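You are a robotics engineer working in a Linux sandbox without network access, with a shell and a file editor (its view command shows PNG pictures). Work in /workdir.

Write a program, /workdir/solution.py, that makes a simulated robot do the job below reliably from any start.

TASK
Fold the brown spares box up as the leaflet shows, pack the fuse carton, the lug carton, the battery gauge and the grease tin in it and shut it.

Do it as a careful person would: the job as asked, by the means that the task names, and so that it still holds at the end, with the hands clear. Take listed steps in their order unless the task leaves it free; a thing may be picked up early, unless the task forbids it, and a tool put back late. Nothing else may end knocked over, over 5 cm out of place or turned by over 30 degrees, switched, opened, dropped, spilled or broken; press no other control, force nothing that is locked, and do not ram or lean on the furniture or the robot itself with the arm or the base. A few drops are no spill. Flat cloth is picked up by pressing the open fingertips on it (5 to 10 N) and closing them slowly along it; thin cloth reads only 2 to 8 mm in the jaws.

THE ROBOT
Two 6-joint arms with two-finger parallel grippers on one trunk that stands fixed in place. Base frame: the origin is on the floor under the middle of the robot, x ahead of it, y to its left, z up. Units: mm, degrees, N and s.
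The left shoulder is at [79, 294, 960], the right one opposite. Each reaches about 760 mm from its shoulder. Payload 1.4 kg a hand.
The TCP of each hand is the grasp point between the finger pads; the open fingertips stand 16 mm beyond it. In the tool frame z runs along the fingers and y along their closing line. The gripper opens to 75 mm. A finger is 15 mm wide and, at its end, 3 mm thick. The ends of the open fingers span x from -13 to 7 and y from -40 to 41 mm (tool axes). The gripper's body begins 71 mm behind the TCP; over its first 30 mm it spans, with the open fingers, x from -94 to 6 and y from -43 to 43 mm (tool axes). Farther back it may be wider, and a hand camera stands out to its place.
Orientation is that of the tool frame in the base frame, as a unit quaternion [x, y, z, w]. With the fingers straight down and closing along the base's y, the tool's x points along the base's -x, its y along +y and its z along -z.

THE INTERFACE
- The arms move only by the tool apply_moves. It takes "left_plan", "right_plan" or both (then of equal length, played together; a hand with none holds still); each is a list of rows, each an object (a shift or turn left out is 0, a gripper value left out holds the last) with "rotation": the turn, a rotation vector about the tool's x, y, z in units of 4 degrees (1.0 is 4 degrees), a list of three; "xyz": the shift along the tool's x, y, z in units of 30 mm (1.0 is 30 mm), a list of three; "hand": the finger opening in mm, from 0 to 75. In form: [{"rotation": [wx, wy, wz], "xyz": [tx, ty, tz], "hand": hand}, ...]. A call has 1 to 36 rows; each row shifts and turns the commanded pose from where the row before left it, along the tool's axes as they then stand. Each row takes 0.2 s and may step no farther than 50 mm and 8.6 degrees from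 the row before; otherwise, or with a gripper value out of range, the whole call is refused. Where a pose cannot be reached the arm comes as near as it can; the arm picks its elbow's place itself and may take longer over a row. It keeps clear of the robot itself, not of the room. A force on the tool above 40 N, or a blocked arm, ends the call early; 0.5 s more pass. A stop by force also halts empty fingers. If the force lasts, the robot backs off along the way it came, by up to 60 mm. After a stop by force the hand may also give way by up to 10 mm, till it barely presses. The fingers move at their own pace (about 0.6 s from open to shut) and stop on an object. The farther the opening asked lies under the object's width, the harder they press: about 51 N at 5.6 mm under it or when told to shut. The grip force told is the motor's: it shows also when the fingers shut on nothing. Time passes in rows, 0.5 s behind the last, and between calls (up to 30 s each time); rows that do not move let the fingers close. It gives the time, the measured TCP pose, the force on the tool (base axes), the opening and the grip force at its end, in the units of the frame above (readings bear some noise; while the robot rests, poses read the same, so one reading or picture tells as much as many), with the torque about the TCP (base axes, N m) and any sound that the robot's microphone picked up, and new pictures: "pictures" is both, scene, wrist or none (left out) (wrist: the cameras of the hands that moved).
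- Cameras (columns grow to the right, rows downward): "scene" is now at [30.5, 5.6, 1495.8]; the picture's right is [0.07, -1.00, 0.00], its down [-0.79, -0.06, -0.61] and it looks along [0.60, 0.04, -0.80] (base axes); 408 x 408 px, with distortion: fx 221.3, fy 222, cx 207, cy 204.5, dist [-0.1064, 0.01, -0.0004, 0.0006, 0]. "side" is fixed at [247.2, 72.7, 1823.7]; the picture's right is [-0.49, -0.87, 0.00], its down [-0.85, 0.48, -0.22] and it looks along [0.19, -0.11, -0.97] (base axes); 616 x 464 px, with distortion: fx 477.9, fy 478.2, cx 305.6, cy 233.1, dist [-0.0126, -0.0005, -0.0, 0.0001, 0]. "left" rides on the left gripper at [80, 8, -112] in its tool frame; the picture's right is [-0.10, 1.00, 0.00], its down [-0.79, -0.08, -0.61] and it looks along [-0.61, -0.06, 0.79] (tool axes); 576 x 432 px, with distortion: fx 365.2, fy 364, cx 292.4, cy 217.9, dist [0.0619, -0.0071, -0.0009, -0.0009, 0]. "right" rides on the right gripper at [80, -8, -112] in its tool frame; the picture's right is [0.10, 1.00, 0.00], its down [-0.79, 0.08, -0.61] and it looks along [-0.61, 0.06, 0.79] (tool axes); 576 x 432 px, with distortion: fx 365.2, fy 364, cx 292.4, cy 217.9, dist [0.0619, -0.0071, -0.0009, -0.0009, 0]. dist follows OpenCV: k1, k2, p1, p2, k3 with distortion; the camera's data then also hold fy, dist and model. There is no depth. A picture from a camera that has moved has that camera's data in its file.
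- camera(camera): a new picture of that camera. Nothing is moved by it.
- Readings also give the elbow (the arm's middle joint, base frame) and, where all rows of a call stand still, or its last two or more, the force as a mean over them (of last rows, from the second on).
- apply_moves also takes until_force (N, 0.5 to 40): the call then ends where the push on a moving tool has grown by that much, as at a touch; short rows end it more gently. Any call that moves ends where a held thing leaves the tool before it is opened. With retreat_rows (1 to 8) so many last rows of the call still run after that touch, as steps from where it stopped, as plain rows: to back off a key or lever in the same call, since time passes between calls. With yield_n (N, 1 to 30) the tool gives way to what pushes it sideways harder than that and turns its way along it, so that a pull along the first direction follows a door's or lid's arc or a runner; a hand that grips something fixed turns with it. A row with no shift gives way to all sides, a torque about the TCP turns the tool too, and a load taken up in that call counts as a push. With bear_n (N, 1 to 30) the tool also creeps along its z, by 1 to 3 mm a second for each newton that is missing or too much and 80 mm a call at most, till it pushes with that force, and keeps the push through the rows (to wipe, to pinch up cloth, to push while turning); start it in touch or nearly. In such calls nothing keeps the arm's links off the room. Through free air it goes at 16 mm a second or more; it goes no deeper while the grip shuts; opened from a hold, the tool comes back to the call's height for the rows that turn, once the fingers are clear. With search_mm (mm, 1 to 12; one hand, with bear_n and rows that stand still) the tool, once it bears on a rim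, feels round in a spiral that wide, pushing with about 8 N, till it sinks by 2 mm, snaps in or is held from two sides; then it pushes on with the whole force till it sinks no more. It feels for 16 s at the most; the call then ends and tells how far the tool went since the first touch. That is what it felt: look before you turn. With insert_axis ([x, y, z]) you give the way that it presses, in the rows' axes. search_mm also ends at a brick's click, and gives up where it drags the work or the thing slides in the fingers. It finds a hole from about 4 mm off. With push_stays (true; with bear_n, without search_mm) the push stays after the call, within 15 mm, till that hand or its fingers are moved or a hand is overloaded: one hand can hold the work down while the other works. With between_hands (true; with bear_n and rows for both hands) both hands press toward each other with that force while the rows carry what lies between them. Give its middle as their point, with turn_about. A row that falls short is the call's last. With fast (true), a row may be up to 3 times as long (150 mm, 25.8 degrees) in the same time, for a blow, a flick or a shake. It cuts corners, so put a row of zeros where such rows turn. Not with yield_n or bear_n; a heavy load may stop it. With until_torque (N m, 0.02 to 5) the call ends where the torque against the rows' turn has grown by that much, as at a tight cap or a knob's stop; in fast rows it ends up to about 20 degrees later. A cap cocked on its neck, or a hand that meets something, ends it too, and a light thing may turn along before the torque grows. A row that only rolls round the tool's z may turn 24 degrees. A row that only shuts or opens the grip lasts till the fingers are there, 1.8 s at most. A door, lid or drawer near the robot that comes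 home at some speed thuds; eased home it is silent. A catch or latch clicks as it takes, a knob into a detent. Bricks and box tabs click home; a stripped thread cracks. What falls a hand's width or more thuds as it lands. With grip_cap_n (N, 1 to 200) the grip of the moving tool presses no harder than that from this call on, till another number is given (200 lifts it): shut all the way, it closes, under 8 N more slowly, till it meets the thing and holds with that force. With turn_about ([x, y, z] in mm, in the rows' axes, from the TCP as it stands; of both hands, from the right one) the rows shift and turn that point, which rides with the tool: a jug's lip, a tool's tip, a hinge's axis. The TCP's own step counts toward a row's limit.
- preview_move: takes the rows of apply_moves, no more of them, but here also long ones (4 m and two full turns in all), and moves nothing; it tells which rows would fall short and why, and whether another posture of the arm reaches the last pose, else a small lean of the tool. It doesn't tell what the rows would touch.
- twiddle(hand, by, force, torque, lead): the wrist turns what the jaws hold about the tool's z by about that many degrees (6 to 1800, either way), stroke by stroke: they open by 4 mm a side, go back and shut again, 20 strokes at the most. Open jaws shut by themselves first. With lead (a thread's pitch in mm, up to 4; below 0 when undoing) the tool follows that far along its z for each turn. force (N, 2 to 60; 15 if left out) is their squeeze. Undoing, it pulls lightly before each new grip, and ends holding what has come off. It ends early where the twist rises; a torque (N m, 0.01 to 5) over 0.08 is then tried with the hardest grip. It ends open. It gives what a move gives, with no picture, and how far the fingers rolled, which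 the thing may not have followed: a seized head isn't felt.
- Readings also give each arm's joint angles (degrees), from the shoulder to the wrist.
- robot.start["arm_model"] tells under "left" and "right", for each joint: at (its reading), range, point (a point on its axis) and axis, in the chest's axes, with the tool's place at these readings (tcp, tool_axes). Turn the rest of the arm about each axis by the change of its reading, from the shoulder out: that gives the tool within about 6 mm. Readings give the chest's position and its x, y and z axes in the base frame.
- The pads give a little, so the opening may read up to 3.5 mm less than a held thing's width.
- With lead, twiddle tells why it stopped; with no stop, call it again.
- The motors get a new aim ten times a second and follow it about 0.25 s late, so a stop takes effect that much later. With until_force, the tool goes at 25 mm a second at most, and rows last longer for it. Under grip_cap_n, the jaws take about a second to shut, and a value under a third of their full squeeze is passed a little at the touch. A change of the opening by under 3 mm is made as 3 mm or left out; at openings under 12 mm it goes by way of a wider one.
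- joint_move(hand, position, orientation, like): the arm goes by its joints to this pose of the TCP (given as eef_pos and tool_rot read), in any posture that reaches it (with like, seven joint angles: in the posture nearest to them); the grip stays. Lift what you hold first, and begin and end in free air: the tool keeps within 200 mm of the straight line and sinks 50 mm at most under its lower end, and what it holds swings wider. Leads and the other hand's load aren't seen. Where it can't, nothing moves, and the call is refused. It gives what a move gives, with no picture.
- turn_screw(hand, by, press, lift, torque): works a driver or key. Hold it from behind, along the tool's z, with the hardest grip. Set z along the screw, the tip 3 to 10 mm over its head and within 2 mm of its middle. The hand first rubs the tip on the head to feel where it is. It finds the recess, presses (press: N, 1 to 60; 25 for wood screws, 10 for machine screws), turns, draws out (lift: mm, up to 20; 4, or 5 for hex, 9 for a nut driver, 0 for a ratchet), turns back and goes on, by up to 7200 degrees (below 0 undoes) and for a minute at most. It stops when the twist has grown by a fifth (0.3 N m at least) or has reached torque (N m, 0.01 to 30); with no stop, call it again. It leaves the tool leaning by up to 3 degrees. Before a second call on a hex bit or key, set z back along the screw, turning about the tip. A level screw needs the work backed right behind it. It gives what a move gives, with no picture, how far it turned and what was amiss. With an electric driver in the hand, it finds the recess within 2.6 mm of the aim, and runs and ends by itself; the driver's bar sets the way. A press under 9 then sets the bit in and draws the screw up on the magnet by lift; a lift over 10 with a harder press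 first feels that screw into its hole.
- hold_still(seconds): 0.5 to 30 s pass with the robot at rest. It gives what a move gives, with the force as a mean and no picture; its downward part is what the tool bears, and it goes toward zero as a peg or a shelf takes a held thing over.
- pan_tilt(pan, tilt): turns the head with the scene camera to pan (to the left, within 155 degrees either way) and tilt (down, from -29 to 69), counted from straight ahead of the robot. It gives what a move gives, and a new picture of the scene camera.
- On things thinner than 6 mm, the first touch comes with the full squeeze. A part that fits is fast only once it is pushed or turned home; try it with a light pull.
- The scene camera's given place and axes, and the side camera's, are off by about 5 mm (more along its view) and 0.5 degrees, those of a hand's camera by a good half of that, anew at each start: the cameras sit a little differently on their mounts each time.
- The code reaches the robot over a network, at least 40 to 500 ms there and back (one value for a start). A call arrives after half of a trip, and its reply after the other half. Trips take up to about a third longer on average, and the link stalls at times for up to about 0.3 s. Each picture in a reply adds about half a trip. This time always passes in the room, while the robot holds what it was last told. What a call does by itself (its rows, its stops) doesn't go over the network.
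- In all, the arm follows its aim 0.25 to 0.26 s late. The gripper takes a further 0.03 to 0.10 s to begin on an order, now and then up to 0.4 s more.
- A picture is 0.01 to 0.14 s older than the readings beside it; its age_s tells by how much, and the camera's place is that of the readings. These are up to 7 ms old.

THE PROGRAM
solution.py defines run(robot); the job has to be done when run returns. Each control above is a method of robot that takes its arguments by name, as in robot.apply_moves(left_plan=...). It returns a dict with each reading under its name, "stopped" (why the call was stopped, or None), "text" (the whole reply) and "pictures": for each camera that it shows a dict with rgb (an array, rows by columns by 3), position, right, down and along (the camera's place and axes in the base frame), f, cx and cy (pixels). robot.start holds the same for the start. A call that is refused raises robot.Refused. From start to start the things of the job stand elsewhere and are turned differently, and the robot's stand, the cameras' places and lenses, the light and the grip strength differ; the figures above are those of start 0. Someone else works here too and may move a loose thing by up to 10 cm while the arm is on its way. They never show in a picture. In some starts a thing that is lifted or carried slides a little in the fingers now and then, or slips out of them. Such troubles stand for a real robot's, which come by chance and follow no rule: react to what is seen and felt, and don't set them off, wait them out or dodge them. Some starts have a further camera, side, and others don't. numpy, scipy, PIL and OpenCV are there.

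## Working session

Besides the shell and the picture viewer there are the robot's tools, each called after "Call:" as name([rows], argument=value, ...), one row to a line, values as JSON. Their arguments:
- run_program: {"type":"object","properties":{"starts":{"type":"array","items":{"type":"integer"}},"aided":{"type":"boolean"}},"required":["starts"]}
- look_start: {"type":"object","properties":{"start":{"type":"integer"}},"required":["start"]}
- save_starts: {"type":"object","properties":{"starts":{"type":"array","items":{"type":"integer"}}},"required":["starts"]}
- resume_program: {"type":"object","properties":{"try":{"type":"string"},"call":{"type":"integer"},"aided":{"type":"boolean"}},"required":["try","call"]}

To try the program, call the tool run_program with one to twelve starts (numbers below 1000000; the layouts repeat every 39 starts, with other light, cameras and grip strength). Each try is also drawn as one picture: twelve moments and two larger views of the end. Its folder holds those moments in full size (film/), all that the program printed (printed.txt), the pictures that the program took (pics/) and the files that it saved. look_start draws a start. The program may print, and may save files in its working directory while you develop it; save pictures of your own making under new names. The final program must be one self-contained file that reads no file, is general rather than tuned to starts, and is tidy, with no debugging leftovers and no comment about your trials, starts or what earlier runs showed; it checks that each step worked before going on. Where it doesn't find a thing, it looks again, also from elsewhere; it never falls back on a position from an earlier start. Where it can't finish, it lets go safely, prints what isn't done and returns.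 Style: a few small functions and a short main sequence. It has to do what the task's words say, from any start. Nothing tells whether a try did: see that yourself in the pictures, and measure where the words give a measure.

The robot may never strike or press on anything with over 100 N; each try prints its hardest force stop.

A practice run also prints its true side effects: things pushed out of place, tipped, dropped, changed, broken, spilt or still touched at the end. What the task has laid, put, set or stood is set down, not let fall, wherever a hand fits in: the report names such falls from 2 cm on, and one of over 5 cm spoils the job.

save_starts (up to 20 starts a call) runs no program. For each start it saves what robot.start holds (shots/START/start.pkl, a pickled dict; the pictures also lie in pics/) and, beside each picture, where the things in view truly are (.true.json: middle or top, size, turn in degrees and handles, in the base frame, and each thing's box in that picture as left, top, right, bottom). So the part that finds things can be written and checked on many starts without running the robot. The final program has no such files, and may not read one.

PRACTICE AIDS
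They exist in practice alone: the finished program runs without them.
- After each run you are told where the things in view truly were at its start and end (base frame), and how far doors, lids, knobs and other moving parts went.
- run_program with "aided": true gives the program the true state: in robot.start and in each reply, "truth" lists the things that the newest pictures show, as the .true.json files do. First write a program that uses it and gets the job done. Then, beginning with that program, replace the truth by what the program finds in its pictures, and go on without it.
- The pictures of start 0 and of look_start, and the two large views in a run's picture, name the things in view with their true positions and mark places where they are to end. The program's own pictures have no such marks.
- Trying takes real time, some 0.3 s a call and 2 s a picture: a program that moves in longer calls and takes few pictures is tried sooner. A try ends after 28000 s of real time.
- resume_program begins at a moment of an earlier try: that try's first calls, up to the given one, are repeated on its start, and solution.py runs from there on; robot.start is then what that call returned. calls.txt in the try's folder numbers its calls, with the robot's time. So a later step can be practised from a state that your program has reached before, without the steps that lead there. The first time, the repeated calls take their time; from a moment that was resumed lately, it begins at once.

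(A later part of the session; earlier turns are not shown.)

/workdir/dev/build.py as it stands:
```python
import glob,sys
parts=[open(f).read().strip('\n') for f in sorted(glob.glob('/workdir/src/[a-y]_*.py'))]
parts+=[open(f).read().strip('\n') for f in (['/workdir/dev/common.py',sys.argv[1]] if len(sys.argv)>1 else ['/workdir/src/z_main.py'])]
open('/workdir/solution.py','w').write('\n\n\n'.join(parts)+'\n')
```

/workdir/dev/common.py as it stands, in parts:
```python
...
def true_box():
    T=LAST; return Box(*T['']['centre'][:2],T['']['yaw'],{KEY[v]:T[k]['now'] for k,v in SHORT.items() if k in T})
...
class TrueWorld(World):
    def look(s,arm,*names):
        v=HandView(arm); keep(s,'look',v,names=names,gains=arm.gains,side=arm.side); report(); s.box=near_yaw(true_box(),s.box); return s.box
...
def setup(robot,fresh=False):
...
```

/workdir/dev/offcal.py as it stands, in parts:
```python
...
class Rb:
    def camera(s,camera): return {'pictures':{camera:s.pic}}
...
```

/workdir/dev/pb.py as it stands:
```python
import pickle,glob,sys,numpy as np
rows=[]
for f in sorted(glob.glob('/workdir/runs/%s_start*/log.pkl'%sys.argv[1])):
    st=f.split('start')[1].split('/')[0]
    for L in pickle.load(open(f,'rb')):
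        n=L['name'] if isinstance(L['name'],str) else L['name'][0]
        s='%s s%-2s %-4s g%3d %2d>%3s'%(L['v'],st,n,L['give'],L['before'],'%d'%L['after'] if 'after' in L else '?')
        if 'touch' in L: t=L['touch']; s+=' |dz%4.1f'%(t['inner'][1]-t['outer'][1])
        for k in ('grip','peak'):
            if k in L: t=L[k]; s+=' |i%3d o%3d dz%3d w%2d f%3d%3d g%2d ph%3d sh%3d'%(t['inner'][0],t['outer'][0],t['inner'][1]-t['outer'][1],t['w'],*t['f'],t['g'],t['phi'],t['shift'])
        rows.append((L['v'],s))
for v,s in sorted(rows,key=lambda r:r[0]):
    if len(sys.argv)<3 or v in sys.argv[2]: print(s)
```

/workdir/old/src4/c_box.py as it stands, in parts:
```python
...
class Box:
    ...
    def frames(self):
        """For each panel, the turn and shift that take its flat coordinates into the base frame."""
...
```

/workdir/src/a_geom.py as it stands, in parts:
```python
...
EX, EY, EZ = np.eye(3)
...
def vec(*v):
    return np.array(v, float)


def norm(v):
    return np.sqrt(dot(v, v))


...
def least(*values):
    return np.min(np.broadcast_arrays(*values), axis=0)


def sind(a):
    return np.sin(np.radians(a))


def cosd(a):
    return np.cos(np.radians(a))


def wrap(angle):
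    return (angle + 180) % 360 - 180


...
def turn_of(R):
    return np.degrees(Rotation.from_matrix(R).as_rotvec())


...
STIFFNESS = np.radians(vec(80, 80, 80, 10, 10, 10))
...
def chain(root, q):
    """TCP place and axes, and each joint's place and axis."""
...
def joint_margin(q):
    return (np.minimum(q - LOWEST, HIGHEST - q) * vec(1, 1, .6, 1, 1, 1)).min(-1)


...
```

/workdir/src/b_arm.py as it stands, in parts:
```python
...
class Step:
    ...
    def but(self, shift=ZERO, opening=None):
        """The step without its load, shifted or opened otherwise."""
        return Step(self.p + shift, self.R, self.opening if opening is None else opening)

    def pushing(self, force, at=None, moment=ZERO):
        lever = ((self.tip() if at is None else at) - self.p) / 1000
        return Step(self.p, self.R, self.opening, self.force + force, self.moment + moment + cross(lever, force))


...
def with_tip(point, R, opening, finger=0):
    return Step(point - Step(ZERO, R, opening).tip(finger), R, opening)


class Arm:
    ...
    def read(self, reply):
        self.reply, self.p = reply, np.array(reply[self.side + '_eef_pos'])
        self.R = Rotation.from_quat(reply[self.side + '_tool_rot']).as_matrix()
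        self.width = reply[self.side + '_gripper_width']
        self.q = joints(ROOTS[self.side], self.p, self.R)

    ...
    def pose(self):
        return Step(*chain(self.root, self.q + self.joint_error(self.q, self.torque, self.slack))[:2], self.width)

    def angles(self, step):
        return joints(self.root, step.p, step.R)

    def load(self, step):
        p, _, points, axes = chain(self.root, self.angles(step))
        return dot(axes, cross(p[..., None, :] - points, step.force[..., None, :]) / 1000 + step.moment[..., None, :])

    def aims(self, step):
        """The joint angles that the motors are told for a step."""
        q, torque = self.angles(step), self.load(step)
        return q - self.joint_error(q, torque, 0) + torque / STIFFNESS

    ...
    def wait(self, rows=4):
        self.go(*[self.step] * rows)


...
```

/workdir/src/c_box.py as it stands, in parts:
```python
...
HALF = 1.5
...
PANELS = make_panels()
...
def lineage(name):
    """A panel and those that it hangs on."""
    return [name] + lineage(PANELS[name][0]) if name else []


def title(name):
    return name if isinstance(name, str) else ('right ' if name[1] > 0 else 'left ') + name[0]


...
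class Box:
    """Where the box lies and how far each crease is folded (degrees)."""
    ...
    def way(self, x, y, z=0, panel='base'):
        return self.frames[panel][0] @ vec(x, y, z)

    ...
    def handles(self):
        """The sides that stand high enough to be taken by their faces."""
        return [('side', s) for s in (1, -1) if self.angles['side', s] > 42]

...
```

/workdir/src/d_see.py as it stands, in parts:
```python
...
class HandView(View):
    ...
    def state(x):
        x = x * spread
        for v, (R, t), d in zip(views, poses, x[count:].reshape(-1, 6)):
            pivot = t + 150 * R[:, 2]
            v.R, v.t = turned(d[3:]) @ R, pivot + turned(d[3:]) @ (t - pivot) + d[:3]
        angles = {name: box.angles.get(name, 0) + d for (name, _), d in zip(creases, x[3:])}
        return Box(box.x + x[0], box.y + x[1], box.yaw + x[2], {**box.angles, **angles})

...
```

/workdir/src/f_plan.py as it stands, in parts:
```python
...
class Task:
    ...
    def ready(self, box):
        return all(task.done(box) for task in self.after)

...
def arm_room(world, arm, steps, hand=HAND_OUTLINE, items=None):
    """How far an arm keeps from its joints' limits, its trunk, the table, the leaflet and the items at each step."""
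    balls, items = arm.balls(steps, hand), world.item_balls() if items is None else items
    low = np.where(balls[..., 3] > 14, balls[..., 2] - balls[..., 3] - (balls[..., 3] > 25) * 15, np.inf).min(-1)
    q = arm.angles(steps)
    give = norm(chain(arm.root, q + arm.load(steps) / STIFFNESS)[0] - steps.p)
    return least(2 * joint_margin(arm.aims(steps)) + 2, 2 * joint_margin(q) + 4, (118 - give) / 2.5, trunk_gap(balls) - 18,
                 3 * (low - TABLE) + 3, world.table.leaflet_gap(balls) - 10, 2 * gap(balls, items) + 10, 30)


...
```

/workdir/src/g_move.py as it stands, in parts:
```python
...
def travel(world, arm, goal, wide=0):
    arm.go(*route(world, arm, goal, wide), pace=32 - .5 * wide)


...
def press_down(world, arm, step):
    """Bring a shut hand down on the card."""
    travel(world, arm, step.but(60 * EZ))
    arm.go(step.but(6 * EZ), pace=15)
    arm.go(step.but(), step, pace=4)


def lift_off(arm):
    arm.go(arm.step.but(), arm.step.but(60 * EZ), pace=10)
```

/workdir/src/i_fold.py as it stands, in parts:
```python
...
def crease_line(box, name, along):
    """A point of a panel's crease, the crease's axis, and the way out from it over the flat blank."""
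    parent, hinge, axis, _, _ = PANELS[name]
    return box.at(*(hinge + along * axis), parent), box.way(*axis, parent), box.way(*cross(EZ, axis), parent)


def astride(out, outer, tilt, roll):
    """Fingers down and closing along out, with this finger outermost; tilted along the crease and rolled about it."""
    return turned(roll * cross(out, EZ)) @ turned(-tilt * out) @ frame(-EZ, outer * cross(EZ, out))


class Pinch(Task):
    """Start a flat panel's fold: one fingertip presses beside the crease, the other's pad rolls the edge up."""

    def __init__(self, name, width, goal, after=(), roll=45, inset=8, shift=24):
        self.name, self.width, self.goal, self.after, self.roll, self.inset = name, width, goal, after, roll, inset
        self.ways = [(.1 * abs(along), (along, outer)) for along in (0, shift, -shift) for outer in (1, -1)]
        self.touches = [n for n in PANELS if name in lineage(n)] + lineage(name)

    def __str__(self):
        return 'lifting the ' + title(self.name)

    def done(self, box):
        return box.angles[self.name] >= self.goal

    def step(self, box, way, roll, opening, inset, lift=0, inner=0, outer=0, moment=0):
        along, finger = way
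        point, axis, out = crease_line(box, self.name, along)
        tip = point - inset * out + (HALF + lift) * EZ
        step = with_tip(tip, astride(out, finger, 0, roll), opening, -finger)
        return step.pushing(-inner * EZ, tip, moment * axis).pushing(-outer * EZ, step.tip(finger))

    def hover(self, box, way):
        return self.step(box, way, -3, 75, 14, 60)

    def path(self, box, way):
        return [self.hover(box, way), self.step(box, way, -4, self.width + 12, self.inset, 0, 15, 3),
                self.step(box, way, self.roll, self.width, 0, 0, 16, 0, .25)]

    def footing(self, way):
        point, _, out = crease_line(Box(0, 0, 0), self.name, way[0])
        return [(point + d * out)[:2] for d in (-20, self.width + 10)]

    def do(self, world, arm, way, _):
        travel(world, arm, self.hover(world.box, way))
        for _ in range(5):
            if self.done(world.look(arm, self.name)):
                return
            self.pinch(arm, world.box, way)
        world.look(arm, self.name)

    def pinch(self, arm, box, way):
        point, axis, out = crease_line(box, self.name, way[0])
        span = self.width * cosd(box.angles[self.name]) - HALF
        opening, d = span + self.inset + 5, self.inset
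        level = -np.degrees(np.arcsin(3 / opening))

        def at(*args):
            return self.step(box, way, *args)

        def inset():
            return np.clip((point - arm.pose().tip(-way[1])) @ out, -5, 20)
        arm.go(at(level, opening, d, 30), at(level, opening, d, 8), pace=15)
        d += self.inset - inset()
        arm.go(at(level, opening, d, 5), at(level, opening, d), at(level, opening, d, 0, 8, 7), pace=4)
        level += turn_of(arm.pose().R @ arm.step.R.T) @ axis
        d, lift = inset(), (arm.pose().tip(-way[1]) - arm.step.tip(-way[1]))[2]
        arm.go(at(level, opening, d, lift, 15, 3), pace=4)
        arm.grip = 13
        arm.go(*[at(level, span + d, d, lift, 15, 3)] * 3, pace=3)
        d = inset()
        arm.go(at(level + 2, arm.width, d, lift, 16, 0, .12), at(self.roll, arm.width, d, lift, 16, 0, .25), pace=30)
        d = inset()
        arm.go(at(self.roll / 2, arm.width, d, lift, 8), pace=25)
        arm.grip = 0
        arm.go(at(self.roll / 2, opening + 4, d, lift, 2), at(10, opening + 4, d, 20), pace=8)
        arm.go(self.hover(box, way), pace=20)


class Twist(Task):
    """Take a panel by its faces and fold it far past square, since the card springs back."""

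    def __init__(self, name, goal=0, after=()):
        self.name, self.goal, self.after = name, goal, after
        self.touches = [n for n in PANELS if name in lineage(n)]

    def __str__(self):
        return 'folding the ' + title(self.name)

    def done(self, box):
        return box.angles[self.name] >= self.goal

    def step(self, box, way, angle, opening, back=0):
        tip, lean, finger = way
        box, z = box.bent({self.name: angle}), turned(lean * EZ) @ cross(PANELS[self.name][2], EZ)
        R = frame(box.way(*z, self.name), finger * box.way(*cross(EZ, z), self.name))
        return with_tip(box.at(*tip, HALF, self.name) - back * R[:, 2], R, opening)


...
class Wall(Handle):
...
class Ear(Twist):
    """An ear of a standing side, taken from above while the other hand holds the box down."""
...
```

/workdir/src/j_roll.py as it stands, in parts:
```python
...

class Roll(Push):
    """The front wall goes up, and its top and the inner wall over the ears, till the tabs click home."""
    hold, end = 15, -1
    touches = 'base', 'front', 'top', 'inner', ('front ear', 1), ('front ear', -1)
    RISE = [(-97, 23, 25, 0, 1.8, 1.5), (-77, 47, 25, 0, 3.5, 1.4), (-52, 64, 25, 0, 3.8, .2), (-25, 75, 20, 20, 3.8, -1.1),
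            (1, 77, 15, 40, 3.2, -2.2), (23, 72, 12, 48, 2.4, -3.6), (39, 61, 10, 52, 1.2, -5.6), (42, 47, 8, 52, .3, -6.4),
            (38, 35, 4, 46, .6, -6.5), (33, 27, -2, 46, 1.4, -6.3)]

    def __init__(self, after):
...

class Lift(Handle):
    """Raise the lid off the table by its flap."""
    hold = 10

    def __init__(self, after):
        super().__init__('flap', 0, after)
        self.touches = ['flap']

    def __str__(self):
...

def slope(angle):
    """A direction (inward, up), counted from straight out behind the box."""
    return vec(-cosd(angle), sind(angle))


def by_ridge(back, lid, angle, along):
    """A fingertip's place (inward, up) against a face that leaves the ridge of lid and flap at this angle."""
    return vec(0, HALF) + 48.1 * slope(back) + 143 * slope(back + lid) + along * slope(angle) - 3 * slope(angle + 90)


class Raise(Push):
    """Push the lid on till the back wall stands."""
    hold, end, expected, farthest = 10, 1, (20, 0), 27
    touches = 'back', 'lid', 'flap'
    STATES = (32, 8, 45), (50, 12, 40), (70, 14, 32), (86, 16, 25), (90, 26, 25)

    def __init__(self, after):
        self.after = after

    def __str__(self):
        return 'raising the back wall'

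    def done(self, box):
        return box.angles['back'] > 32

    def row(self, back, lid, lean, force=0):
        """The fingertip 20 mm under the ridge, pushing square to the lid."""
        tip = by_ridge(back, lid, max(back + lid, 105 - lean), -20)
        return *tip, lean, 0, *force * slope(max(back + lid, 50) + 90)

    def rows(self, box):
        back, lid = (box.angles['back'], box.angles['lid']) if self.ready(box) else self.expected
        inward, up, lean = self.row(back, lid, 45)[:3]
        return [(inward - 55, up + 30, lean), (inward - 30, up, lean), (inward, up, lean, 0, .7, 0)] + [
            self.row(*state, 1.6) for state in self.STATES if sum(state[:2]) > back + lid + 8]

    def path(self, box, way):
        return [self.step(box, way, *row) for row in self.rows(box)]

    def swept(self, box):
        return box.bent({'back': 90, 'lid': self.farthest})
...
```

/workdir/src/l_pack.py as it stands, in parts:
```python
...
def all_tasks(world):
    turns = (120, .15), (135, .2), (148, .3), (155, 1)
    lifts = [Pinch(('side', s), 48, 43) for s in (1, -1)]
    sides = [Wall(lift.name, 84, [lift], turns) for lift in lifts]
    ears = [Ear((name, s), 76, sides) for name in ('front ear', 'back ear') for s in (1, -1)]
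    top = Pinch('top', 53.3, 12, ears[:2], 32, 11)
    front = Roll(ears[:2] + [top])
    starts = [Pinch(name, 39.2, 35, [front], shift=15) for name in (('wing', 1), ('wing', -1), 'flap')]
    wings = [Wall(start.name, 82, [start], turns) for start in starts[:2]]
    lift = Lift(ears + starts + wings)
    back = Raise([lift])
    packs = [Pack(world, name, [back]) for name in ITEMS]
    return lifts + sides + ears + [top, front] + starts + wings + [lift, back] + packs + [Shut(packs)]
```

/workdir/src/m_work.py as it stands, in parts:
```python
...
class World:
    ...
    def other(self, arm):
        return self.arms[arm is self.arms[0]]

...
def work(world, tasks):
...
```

```bash
cd /workdir
python3 - <<'EOF'
s=open('src/i_fold.py').read()
a=s.index("class Pinch(Task):"); b=s.index("class Twist(Task):")
s=s[:a]+'''class Pinch(Task):
    """Start a flat panel's fold: one fingertip presses beside the crease, the other's pad rolls the edge up."""

    def __init__(self, name, width, goal, shift, after=()):
        self.name, self.width, self.goal, self.after = name, width, goal, after
        self.ways = [(.1 * abs(along), (along, outer)) for along in (0, shift, -shift) for outer in (1, -1)]
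        self.touches = [n for n in PANELS if name in lineage(n)] + lineage(name)

    def __str__(self):
        return 'lifting the ' + title(self.name)

    def done(self, box):
        return box.angles[self.name] >= self.goal

    def step(self, box, way, roll, opening, inset, lift=0, inner=0, outer=0, moment=0):
        along, finger = way
        point, axis, out = crease_line(box, self.name, along)
        tip = point - inset * out + (HALF + lift) * EZ
        step = with_tip(tip, astride(out, finger, 0, roll), opening, -finger)
        return step.pushing(-inner * EZ, tip, moment * axis).pushing(-outer * EZ, step.tip(finger))

    def hover(self, box, way):
        return self.step(box, way, -3, 75, 14, 60)

    def path(self, box, way):
        return [self.hover(box, way), self.step(box, way, -4, self.width + 16, 12, 0, 14, 3),
                self.step(box, way, 45, self.width, 0, 0, 15, 0, .25)]

    def footing(self, way):
        point, _, out = crease_line(Box(0, 0, 0), self.name, way[0])
        return [(point + d * out)[:2] for d in (-20, self.width + 10)]

    def do(self, world, arm, way, _):
        travel(world, arm, self.hover(world.box, way))
        for _ in range(4):
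            if self.done(world.look(arm, self.name)):
                return
            self.pinch(arm, world.box, way, *self.manner(world.box))
        world.look(arm, self.name)

    def manner(self, box):
        """How far from the crease the inner fingertip is to sit, the squeeze, and how far the hand rolls."""
        rest = box.angles[self.name]
        return 4, 17, np.clip(1.56 * self.goal + 25 - 1.25 * rest, 28, 45)

    def pinch(self, arm, box, way, seat, squeeze, roll):
        point, axis, out = crease_line(box, self.name, way[0])
        span = self.width * cosd(box.angles[self.name]) - HALF
        opening, d = span + 17, 12
        level = -np.degrees(np.arcsin(3 / (span + 8)))

        def at(*args):
            return self.step(box, way, *args)

        def inset():
            return np.clip((point - arm.pose().tip(-way[1])) @ out, -5, 20)
        arm.go(at(level, opening, d, 30), at(level, opening, d, 8), pace=15)
        d += 12 - inset()
        arm.go(at(level, opening, d, 5), at(level, opening, d), at(level, opening, d, 0, 7, 6), pace=4)
        level += turn_of(arm.pose().R @ arm.step.R.T) @ axis
        lift = (arm.pose().tip(-way[1]) - arm.step.tip(-way[1]))[2]
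        arm.go(at(level, span + seat + 6, 10, lift, 7, 3), at(level, span + seat, seat, lift, 7, 3))
        arm.go(at(level, span + seat, inset(), lift, 14, 3), pace=4)
        arm.grip = squeeze
        arm.wait(1)
        d = inset()
        arm.go(at(level + 2, arm.width, d, lift, 15, 0, .12), at(roll, arm.width, d, lift, 15, 0, .25), pace=30)
        d = inset()
        arm.go(at(roll / 2, arm.width, d, lift, 8), pace=25)
        arm.grip = 0
        arm.go(at(roll / 2, opening, d, lift, 2), at(10, opening, d, 20), pace=8)
        arm.go(self.hover(box, way), pace=20)


'''+s[b:]
open('src/i_fold.py','w').write(s)

s=open('src/j_roll.py').read()
a=s.index("class Roll(Push):"); b=s.index("class Lift(Handle):")
s=s[:a]+'''def slope(angle):
    """A direction (inward, up), counted from straight out over the flat blank."""
    return vec(-cosd(angle), sind(angle))


def crease_moment(rest, angle):
    """In N mm, for one of the long creases."""
    return 240 * np.clip((angle - rest) / (.56 * rest + 17), 0, 1)


class Roll(Push):
    """The front wall goes up, and its top and the inner wall over the ears, till the tabs click home."""
    hold, end = 15, -1
    touches = 'base', 'front', 'top', 'inner', ('front ear', 1), ('front ear', -1)
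    # the angles of front wall, top and inner wall; the fingertip's depth past the edge, the lean and the opening
    STATES = [(9, 42, 0, 17, 25, 0), (21, 55, 0, 17, 25, 0), (38, 64, 0, 17, 20, 20), (57, 70, 0, 16, 15, 40),
              (73, 75, 0, 15, 12, 46), (85, 81, 0, 14, 10, 48), (88, 90, 12, 13, 8, 48), (88, 90, 31, 12, 4, 44),
              (88, 90, 48, 11, -2, 44)]

    def __init__(self, after):
        self.after = after

    def __str__(self):
        return 'rolling the front wall over'

    def done(self, box):
        return box.angles['front'] > 80 and box.angles['top'] + box.angles['inner'] > 165

    def row(self, rests, front, top, inner, depth, lean, opening):
        knee = 48.2 * slope(front)
        edge = knee + 6.7 * slope(front + top) + 46.6 * slope(front + top + inner)
        face = max(front + top + inner, 99 - lean)
        tip = edge - depth * slope(face) - 3 * slope(face + 90)
        levers = np.array([(-y, x) for x, y in (tip if face > 99 - lean else edge) - np.array([(0, 0), knee])])
        force = np.linalg.solve(-levers, (crease_moment(rests[0], front), crease_moment(rests[1], top)))
        return tip[0], max(4, tip[1] + HALF), lean, opening, *force

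    def rows(self, box):
        rests = [box.angles[name] for name in ('front', 'top', 'inner')] if self.ready(box) else (0, 24, 0)
        loaded = rests[0] + 8, min(90, 1.36 * rests[1] + 11), 1.45 * rests[2] + 11
        inward, up = self.row(rests, *np.maximum(rests, (0, 10, 0)), 17, 25, 0)[:2]
        return [(inward - 20, up + 45, 25), (inward - 20, up + 6, 25), (inward - 18, up, 25), (inward, up, 25, 0, .7)] + [
            self.row(rests, *np.maximum(state[:3], loaded), *state[3:]) for state in self.STATES if state[0] > rests[0]]

    def path(self, box, way):
        rows = self.rows(box)
        return [self.step(box, way, *row) for row in rows[:1] + rows[:1:-2][::-1] + [(10, 17, -22, 18, 3, -12), (12, 75, 0, 35)]]

    def footing(self, way):
        return [(way[0], y) for y in (-200, 0, 70)]

    def holds(self, way):
        return [(way[0] + x, y) for y in (45, 62, 25) for x in (0, 25, -25)]

    def do(self, world, arm, way, hold):
        press_down(world, world.other(arm), hold)
        travel(world, arm, self.path(world.box, way)[0])
        box = world.look(arm, 'front', 'top', 'inner')

        def go(*rows, pace=6):
            arm.go(*(self.step(box, way, *row) for row in rows), pace=pace)
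            return 'click' in arm.reply['text']
        go(self.rows(box)[1], pace=15)
        go(*self.rows(box)[2:])
        for _ in range(3):
            arm.grip = 50
            go(*[(10, 17, -10, 15, 4, -4)] * 5, pace=4)
            clicked = go((10, 17, -10, 15, 3, -12), (10, 17, -22, 18, 3, -12), pace=4)
            for arm.grip in (25, 14):
                clicked |= go(*[(10, 17, -22, 18, 3, -12)] * 3)
            if clicked:
                break
            go((10, 17, -10, 15, 4, -2))
        arm.grip = 0
        go((12, 17, -20, 35))
        go((12, 75, 0, 35), pace=12)
        world.look(arm, 'front', 'top', 'inner')
        lift_off(world.other(arm))


'''+s[b:]
a=s.index("def slope(angle):\n    \"\"\"A direction (inward, up), counted from straight out behind"); b=s.index("def by_ridge")
s=s[:a]+s[b:]
open('src/j_roll.py','w').write(s)

s=open('src/l_pack.py').read()
a=s.index("    lifts = [Pinch"); b=s.index("    wings = [Wall")
s=s[:a]+'''    lifts = [Pinch(('side', s), 48, 35, 24) for s in (1, -1)]
    sides = [Wall(lift.name, 84, [lift], turns) for lift in lifts]
    top = Pinch('top', 53.3, 19, 24)
    ears = [Ear((name, s), 76, sides + first) for name, first in (('front ear', [top]), ('back ear', [])) for s in (1, -1)]
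    front = Roll(ears[:2])
    starts = [Pinch(name, 39.2, 35, 15, [front]) for name in (('wing', 1), ('wing', -1), 'flap')]
'''+s[b:]
s=s.replace("return lifts + sides + ears + [top, front]","return lifts + sides + [top] + ears + [front]")
open('src/l_pack.py','w').write(s)
s=open('src/c_box.py').read()
s=s.replace("['side', s] > 42]","['side', s] >= 35]")
open('src/c_box.py','w').write(s)
s=open('src/f_plan.py').read()
s=s.replace('''    q = arm.angles(steps)
    give = norm(chain(arm.root, q + arm.load(steps) / STIFFNESS)[0] - steps.p)
    return least(2 * joint_margin(arm.aims(steps)) + 2, 2 * joint_margin(q) + 4, (118''','''    aims, spring = arm.aims(steps), arm.load(steps) / STIFFNESS
    give = norm(chain(arm.root, arm.angles(steps) + spring)[0] - steps.p)
    return least(2 * joint_margin(aims) + 2, 2 * joint_margin(aims - spring) + 4, (118''')
open('src/f_plan.py','w').write(s)
EOF
cd dev; python3 - <<'EOF'
exec(open('S.py').read())
for a in ({'top':24},{'top':47,'front':2},{'top':20,'inner':10},{'front':45,'top':50,'inner':20}):
    print(a); print(np.array([list(r)+[0]*(6-len(r)) for r in Roll([]).rows(Box(0,0,0,a))]))
EOF
```

```text
{'top': 24}
[[-115.1   51.    25.     0.     0.     0. ]
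 [-115.1   12.    25.     0.     0.     0. ]
 [-113.1    6.    25.     0.     0.     0. ]
 [ -95.1    6.    25.     0.     0.7    0. ]
 [ -70.6   39.    25.     0.     3.9   -1.2]
 [ -51.2   54.7   25.     0.     7.2   -2.7]
 [ -27.8   66.1   20.    20.     5.6   -4.4]
 [  -1.5   70.    15.    40.     3.6   -5.6]
 [  20.    65.3   12.    46.     1.9   -6.1]
 [  34.7   55.8   10.    48.     0.5   -6.1]
 [  38.6   47.     8.    48.     0.2   -6. ]
 [  36.7   35.8    4.    44.     0.2   -6.3]
 [  31.9   26.4   -2.    44.     0.3   -7.3]]
{'top': 47, 'front': 2}
[[-101.3   71.2   25.     0.     0.     0. ]
 [-101.3   32.2   25.     0.     0.     0. ]
 [ -99.3   26.2   25.     0.     0.     0. ]
 [ -81.3   26.2   25.     0.     0.7    0. ]
 [ -48.    46.3   25.     0.     4.3   -1.8]
 [ -38.6   54.6   25.     0.     4.4    0.2]
 [ -21.3   63.6   20.    20.     4.2   -1.1]
 [   0.8   67.8   15.    40.     3.6   -2.3]
 [  20.    65.3   12.    46.     2.8   -3.1]
 [  34.7   55.8   10.    48.     1.5   -4.6]
 [  38.6   47.     8.    48.     0.2   -5.9]
 [  36.7   35.8    4.    44.     0.3   -6.3]
 [  31.9   26.4   -2.    44.     0.3   -7.3]]
{'top': 20, 'inner': 10}
[[-113.1   54.9   25.     0.     0.     0. ]
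 [-113.1   15.9   25.     0.     0.     0. ]
 [-111.1    9.9   25.     0.     0.     0. ]
 [ -93.1    9.9   25.     0.     0.7    0. ]
 [ -61.7   42.3   25.     0.     6.6   -2.3]
 [ -43.7   54.9   25.     0.     6.6   -2.5]
 [ -20.9   63.    20.    20.     5.3   -4.2]
 [   3.5   64.1   15.    40.     3.5   -5.4]
 [  22.6   57.7   12.    46.     1.8   -6. ]
 [  34.8   47.6   10.    48.     0.5   -6.2]
 [  37.    39.3    8.    48.     0.2   -6.3]
 [  36.7   35.8    4.    44.     0.2   -6.3]
 [  31.9   26.4   -2.    44.     0.3   -7.3]]
{'front': 45, 'top': 50, 'inner': 20}
[[-43.7 115.4  25.    0.    0.    0. ]
 [-43.7  76.4  25.    0.    0.    0. ]
 [-41.7  70.4  25.    0.    0.    0. ]
 [-23.7  70.4  25.    0.    0.7   0. ]
 [  8.9  51.7  15.   40.    0.6  -4.2]
 [ 23.4  47.1  12.   46.    1.4  -4.1]
 [ 32.9  39.5  10.   48.    1.7  -4.9]
 [ 33.3  31.6   8.   48.    0.8  -6.5]
 [ 34.1  31.    4.   44.    0.8  -6.4]
 [ 31.9  26.4  -2.   44.    0.8  -6.9]]
```

```bash
cd /workdir; cat > dev/t26.py <<'EOF'
ST=int(os.getcwd().split('start')[-1])
class P3(Pinch):
    def manner(self,box):
        first=box.angles['top']+box.angles['inner']<6
        m=(((4,16),(1.5,14))[ST%2]+(34,)) if first else (7,15,45); print(' m',m,end=''); return m
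class R3(Roll):
    n=0
    def done(s,box): return s.n>0
    def do(self, world, arm, way, hold):
        self.n+=1
        press_down(world, world.other(arm), hold)
        travel(world, arm, self.path(world.box, way)[0])
        box = world.look(arm, 'front', 'top', 'inner'); rows=self.rows(box)
        arm.go(self.step(box,way,*rows[1]),pace=15); arm.go(*(self.step(box,way,*r) for r in rows[2:4]),pace=6)
        for r in rows[4:-3]:
            arm.go(self.step(box,way,*r),pace=6); world.robot.camera(camera='scene'); b=true_box()
            tip=arm.pose().tip(-way[1]); R,t=b.frames['inner']; p=(tip-t)@R
            print('\n  err',((tip-arm.step.tip(-way[1]))@box.R).round(),'depth %.0f'%(p[1]+178),'f,t,i %d %d %d'%tuple(b.angles[k] for k in('front','top','inner')),'box',((b.t-box.t)@box.R)[:2].round(),'%.0f'%wrap(b.yaw-box.yaw),end='')
        arm.go(arm.step.but(60*EZ)); lift_off(world.other(arm))
def trial(robot):
    w=setup(robot); w.auto=False; top=P3('top',53.3,19,24); n=[0]
    def limited(world,move,f=note):
        f(world,move); n[0]+=1; assert n[0]<7
    globals()['note']=limited
    work(w,[top,R3([top])])
EOF
python3 dev/build.py dev/t26.py
```

```text
(no output)
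```

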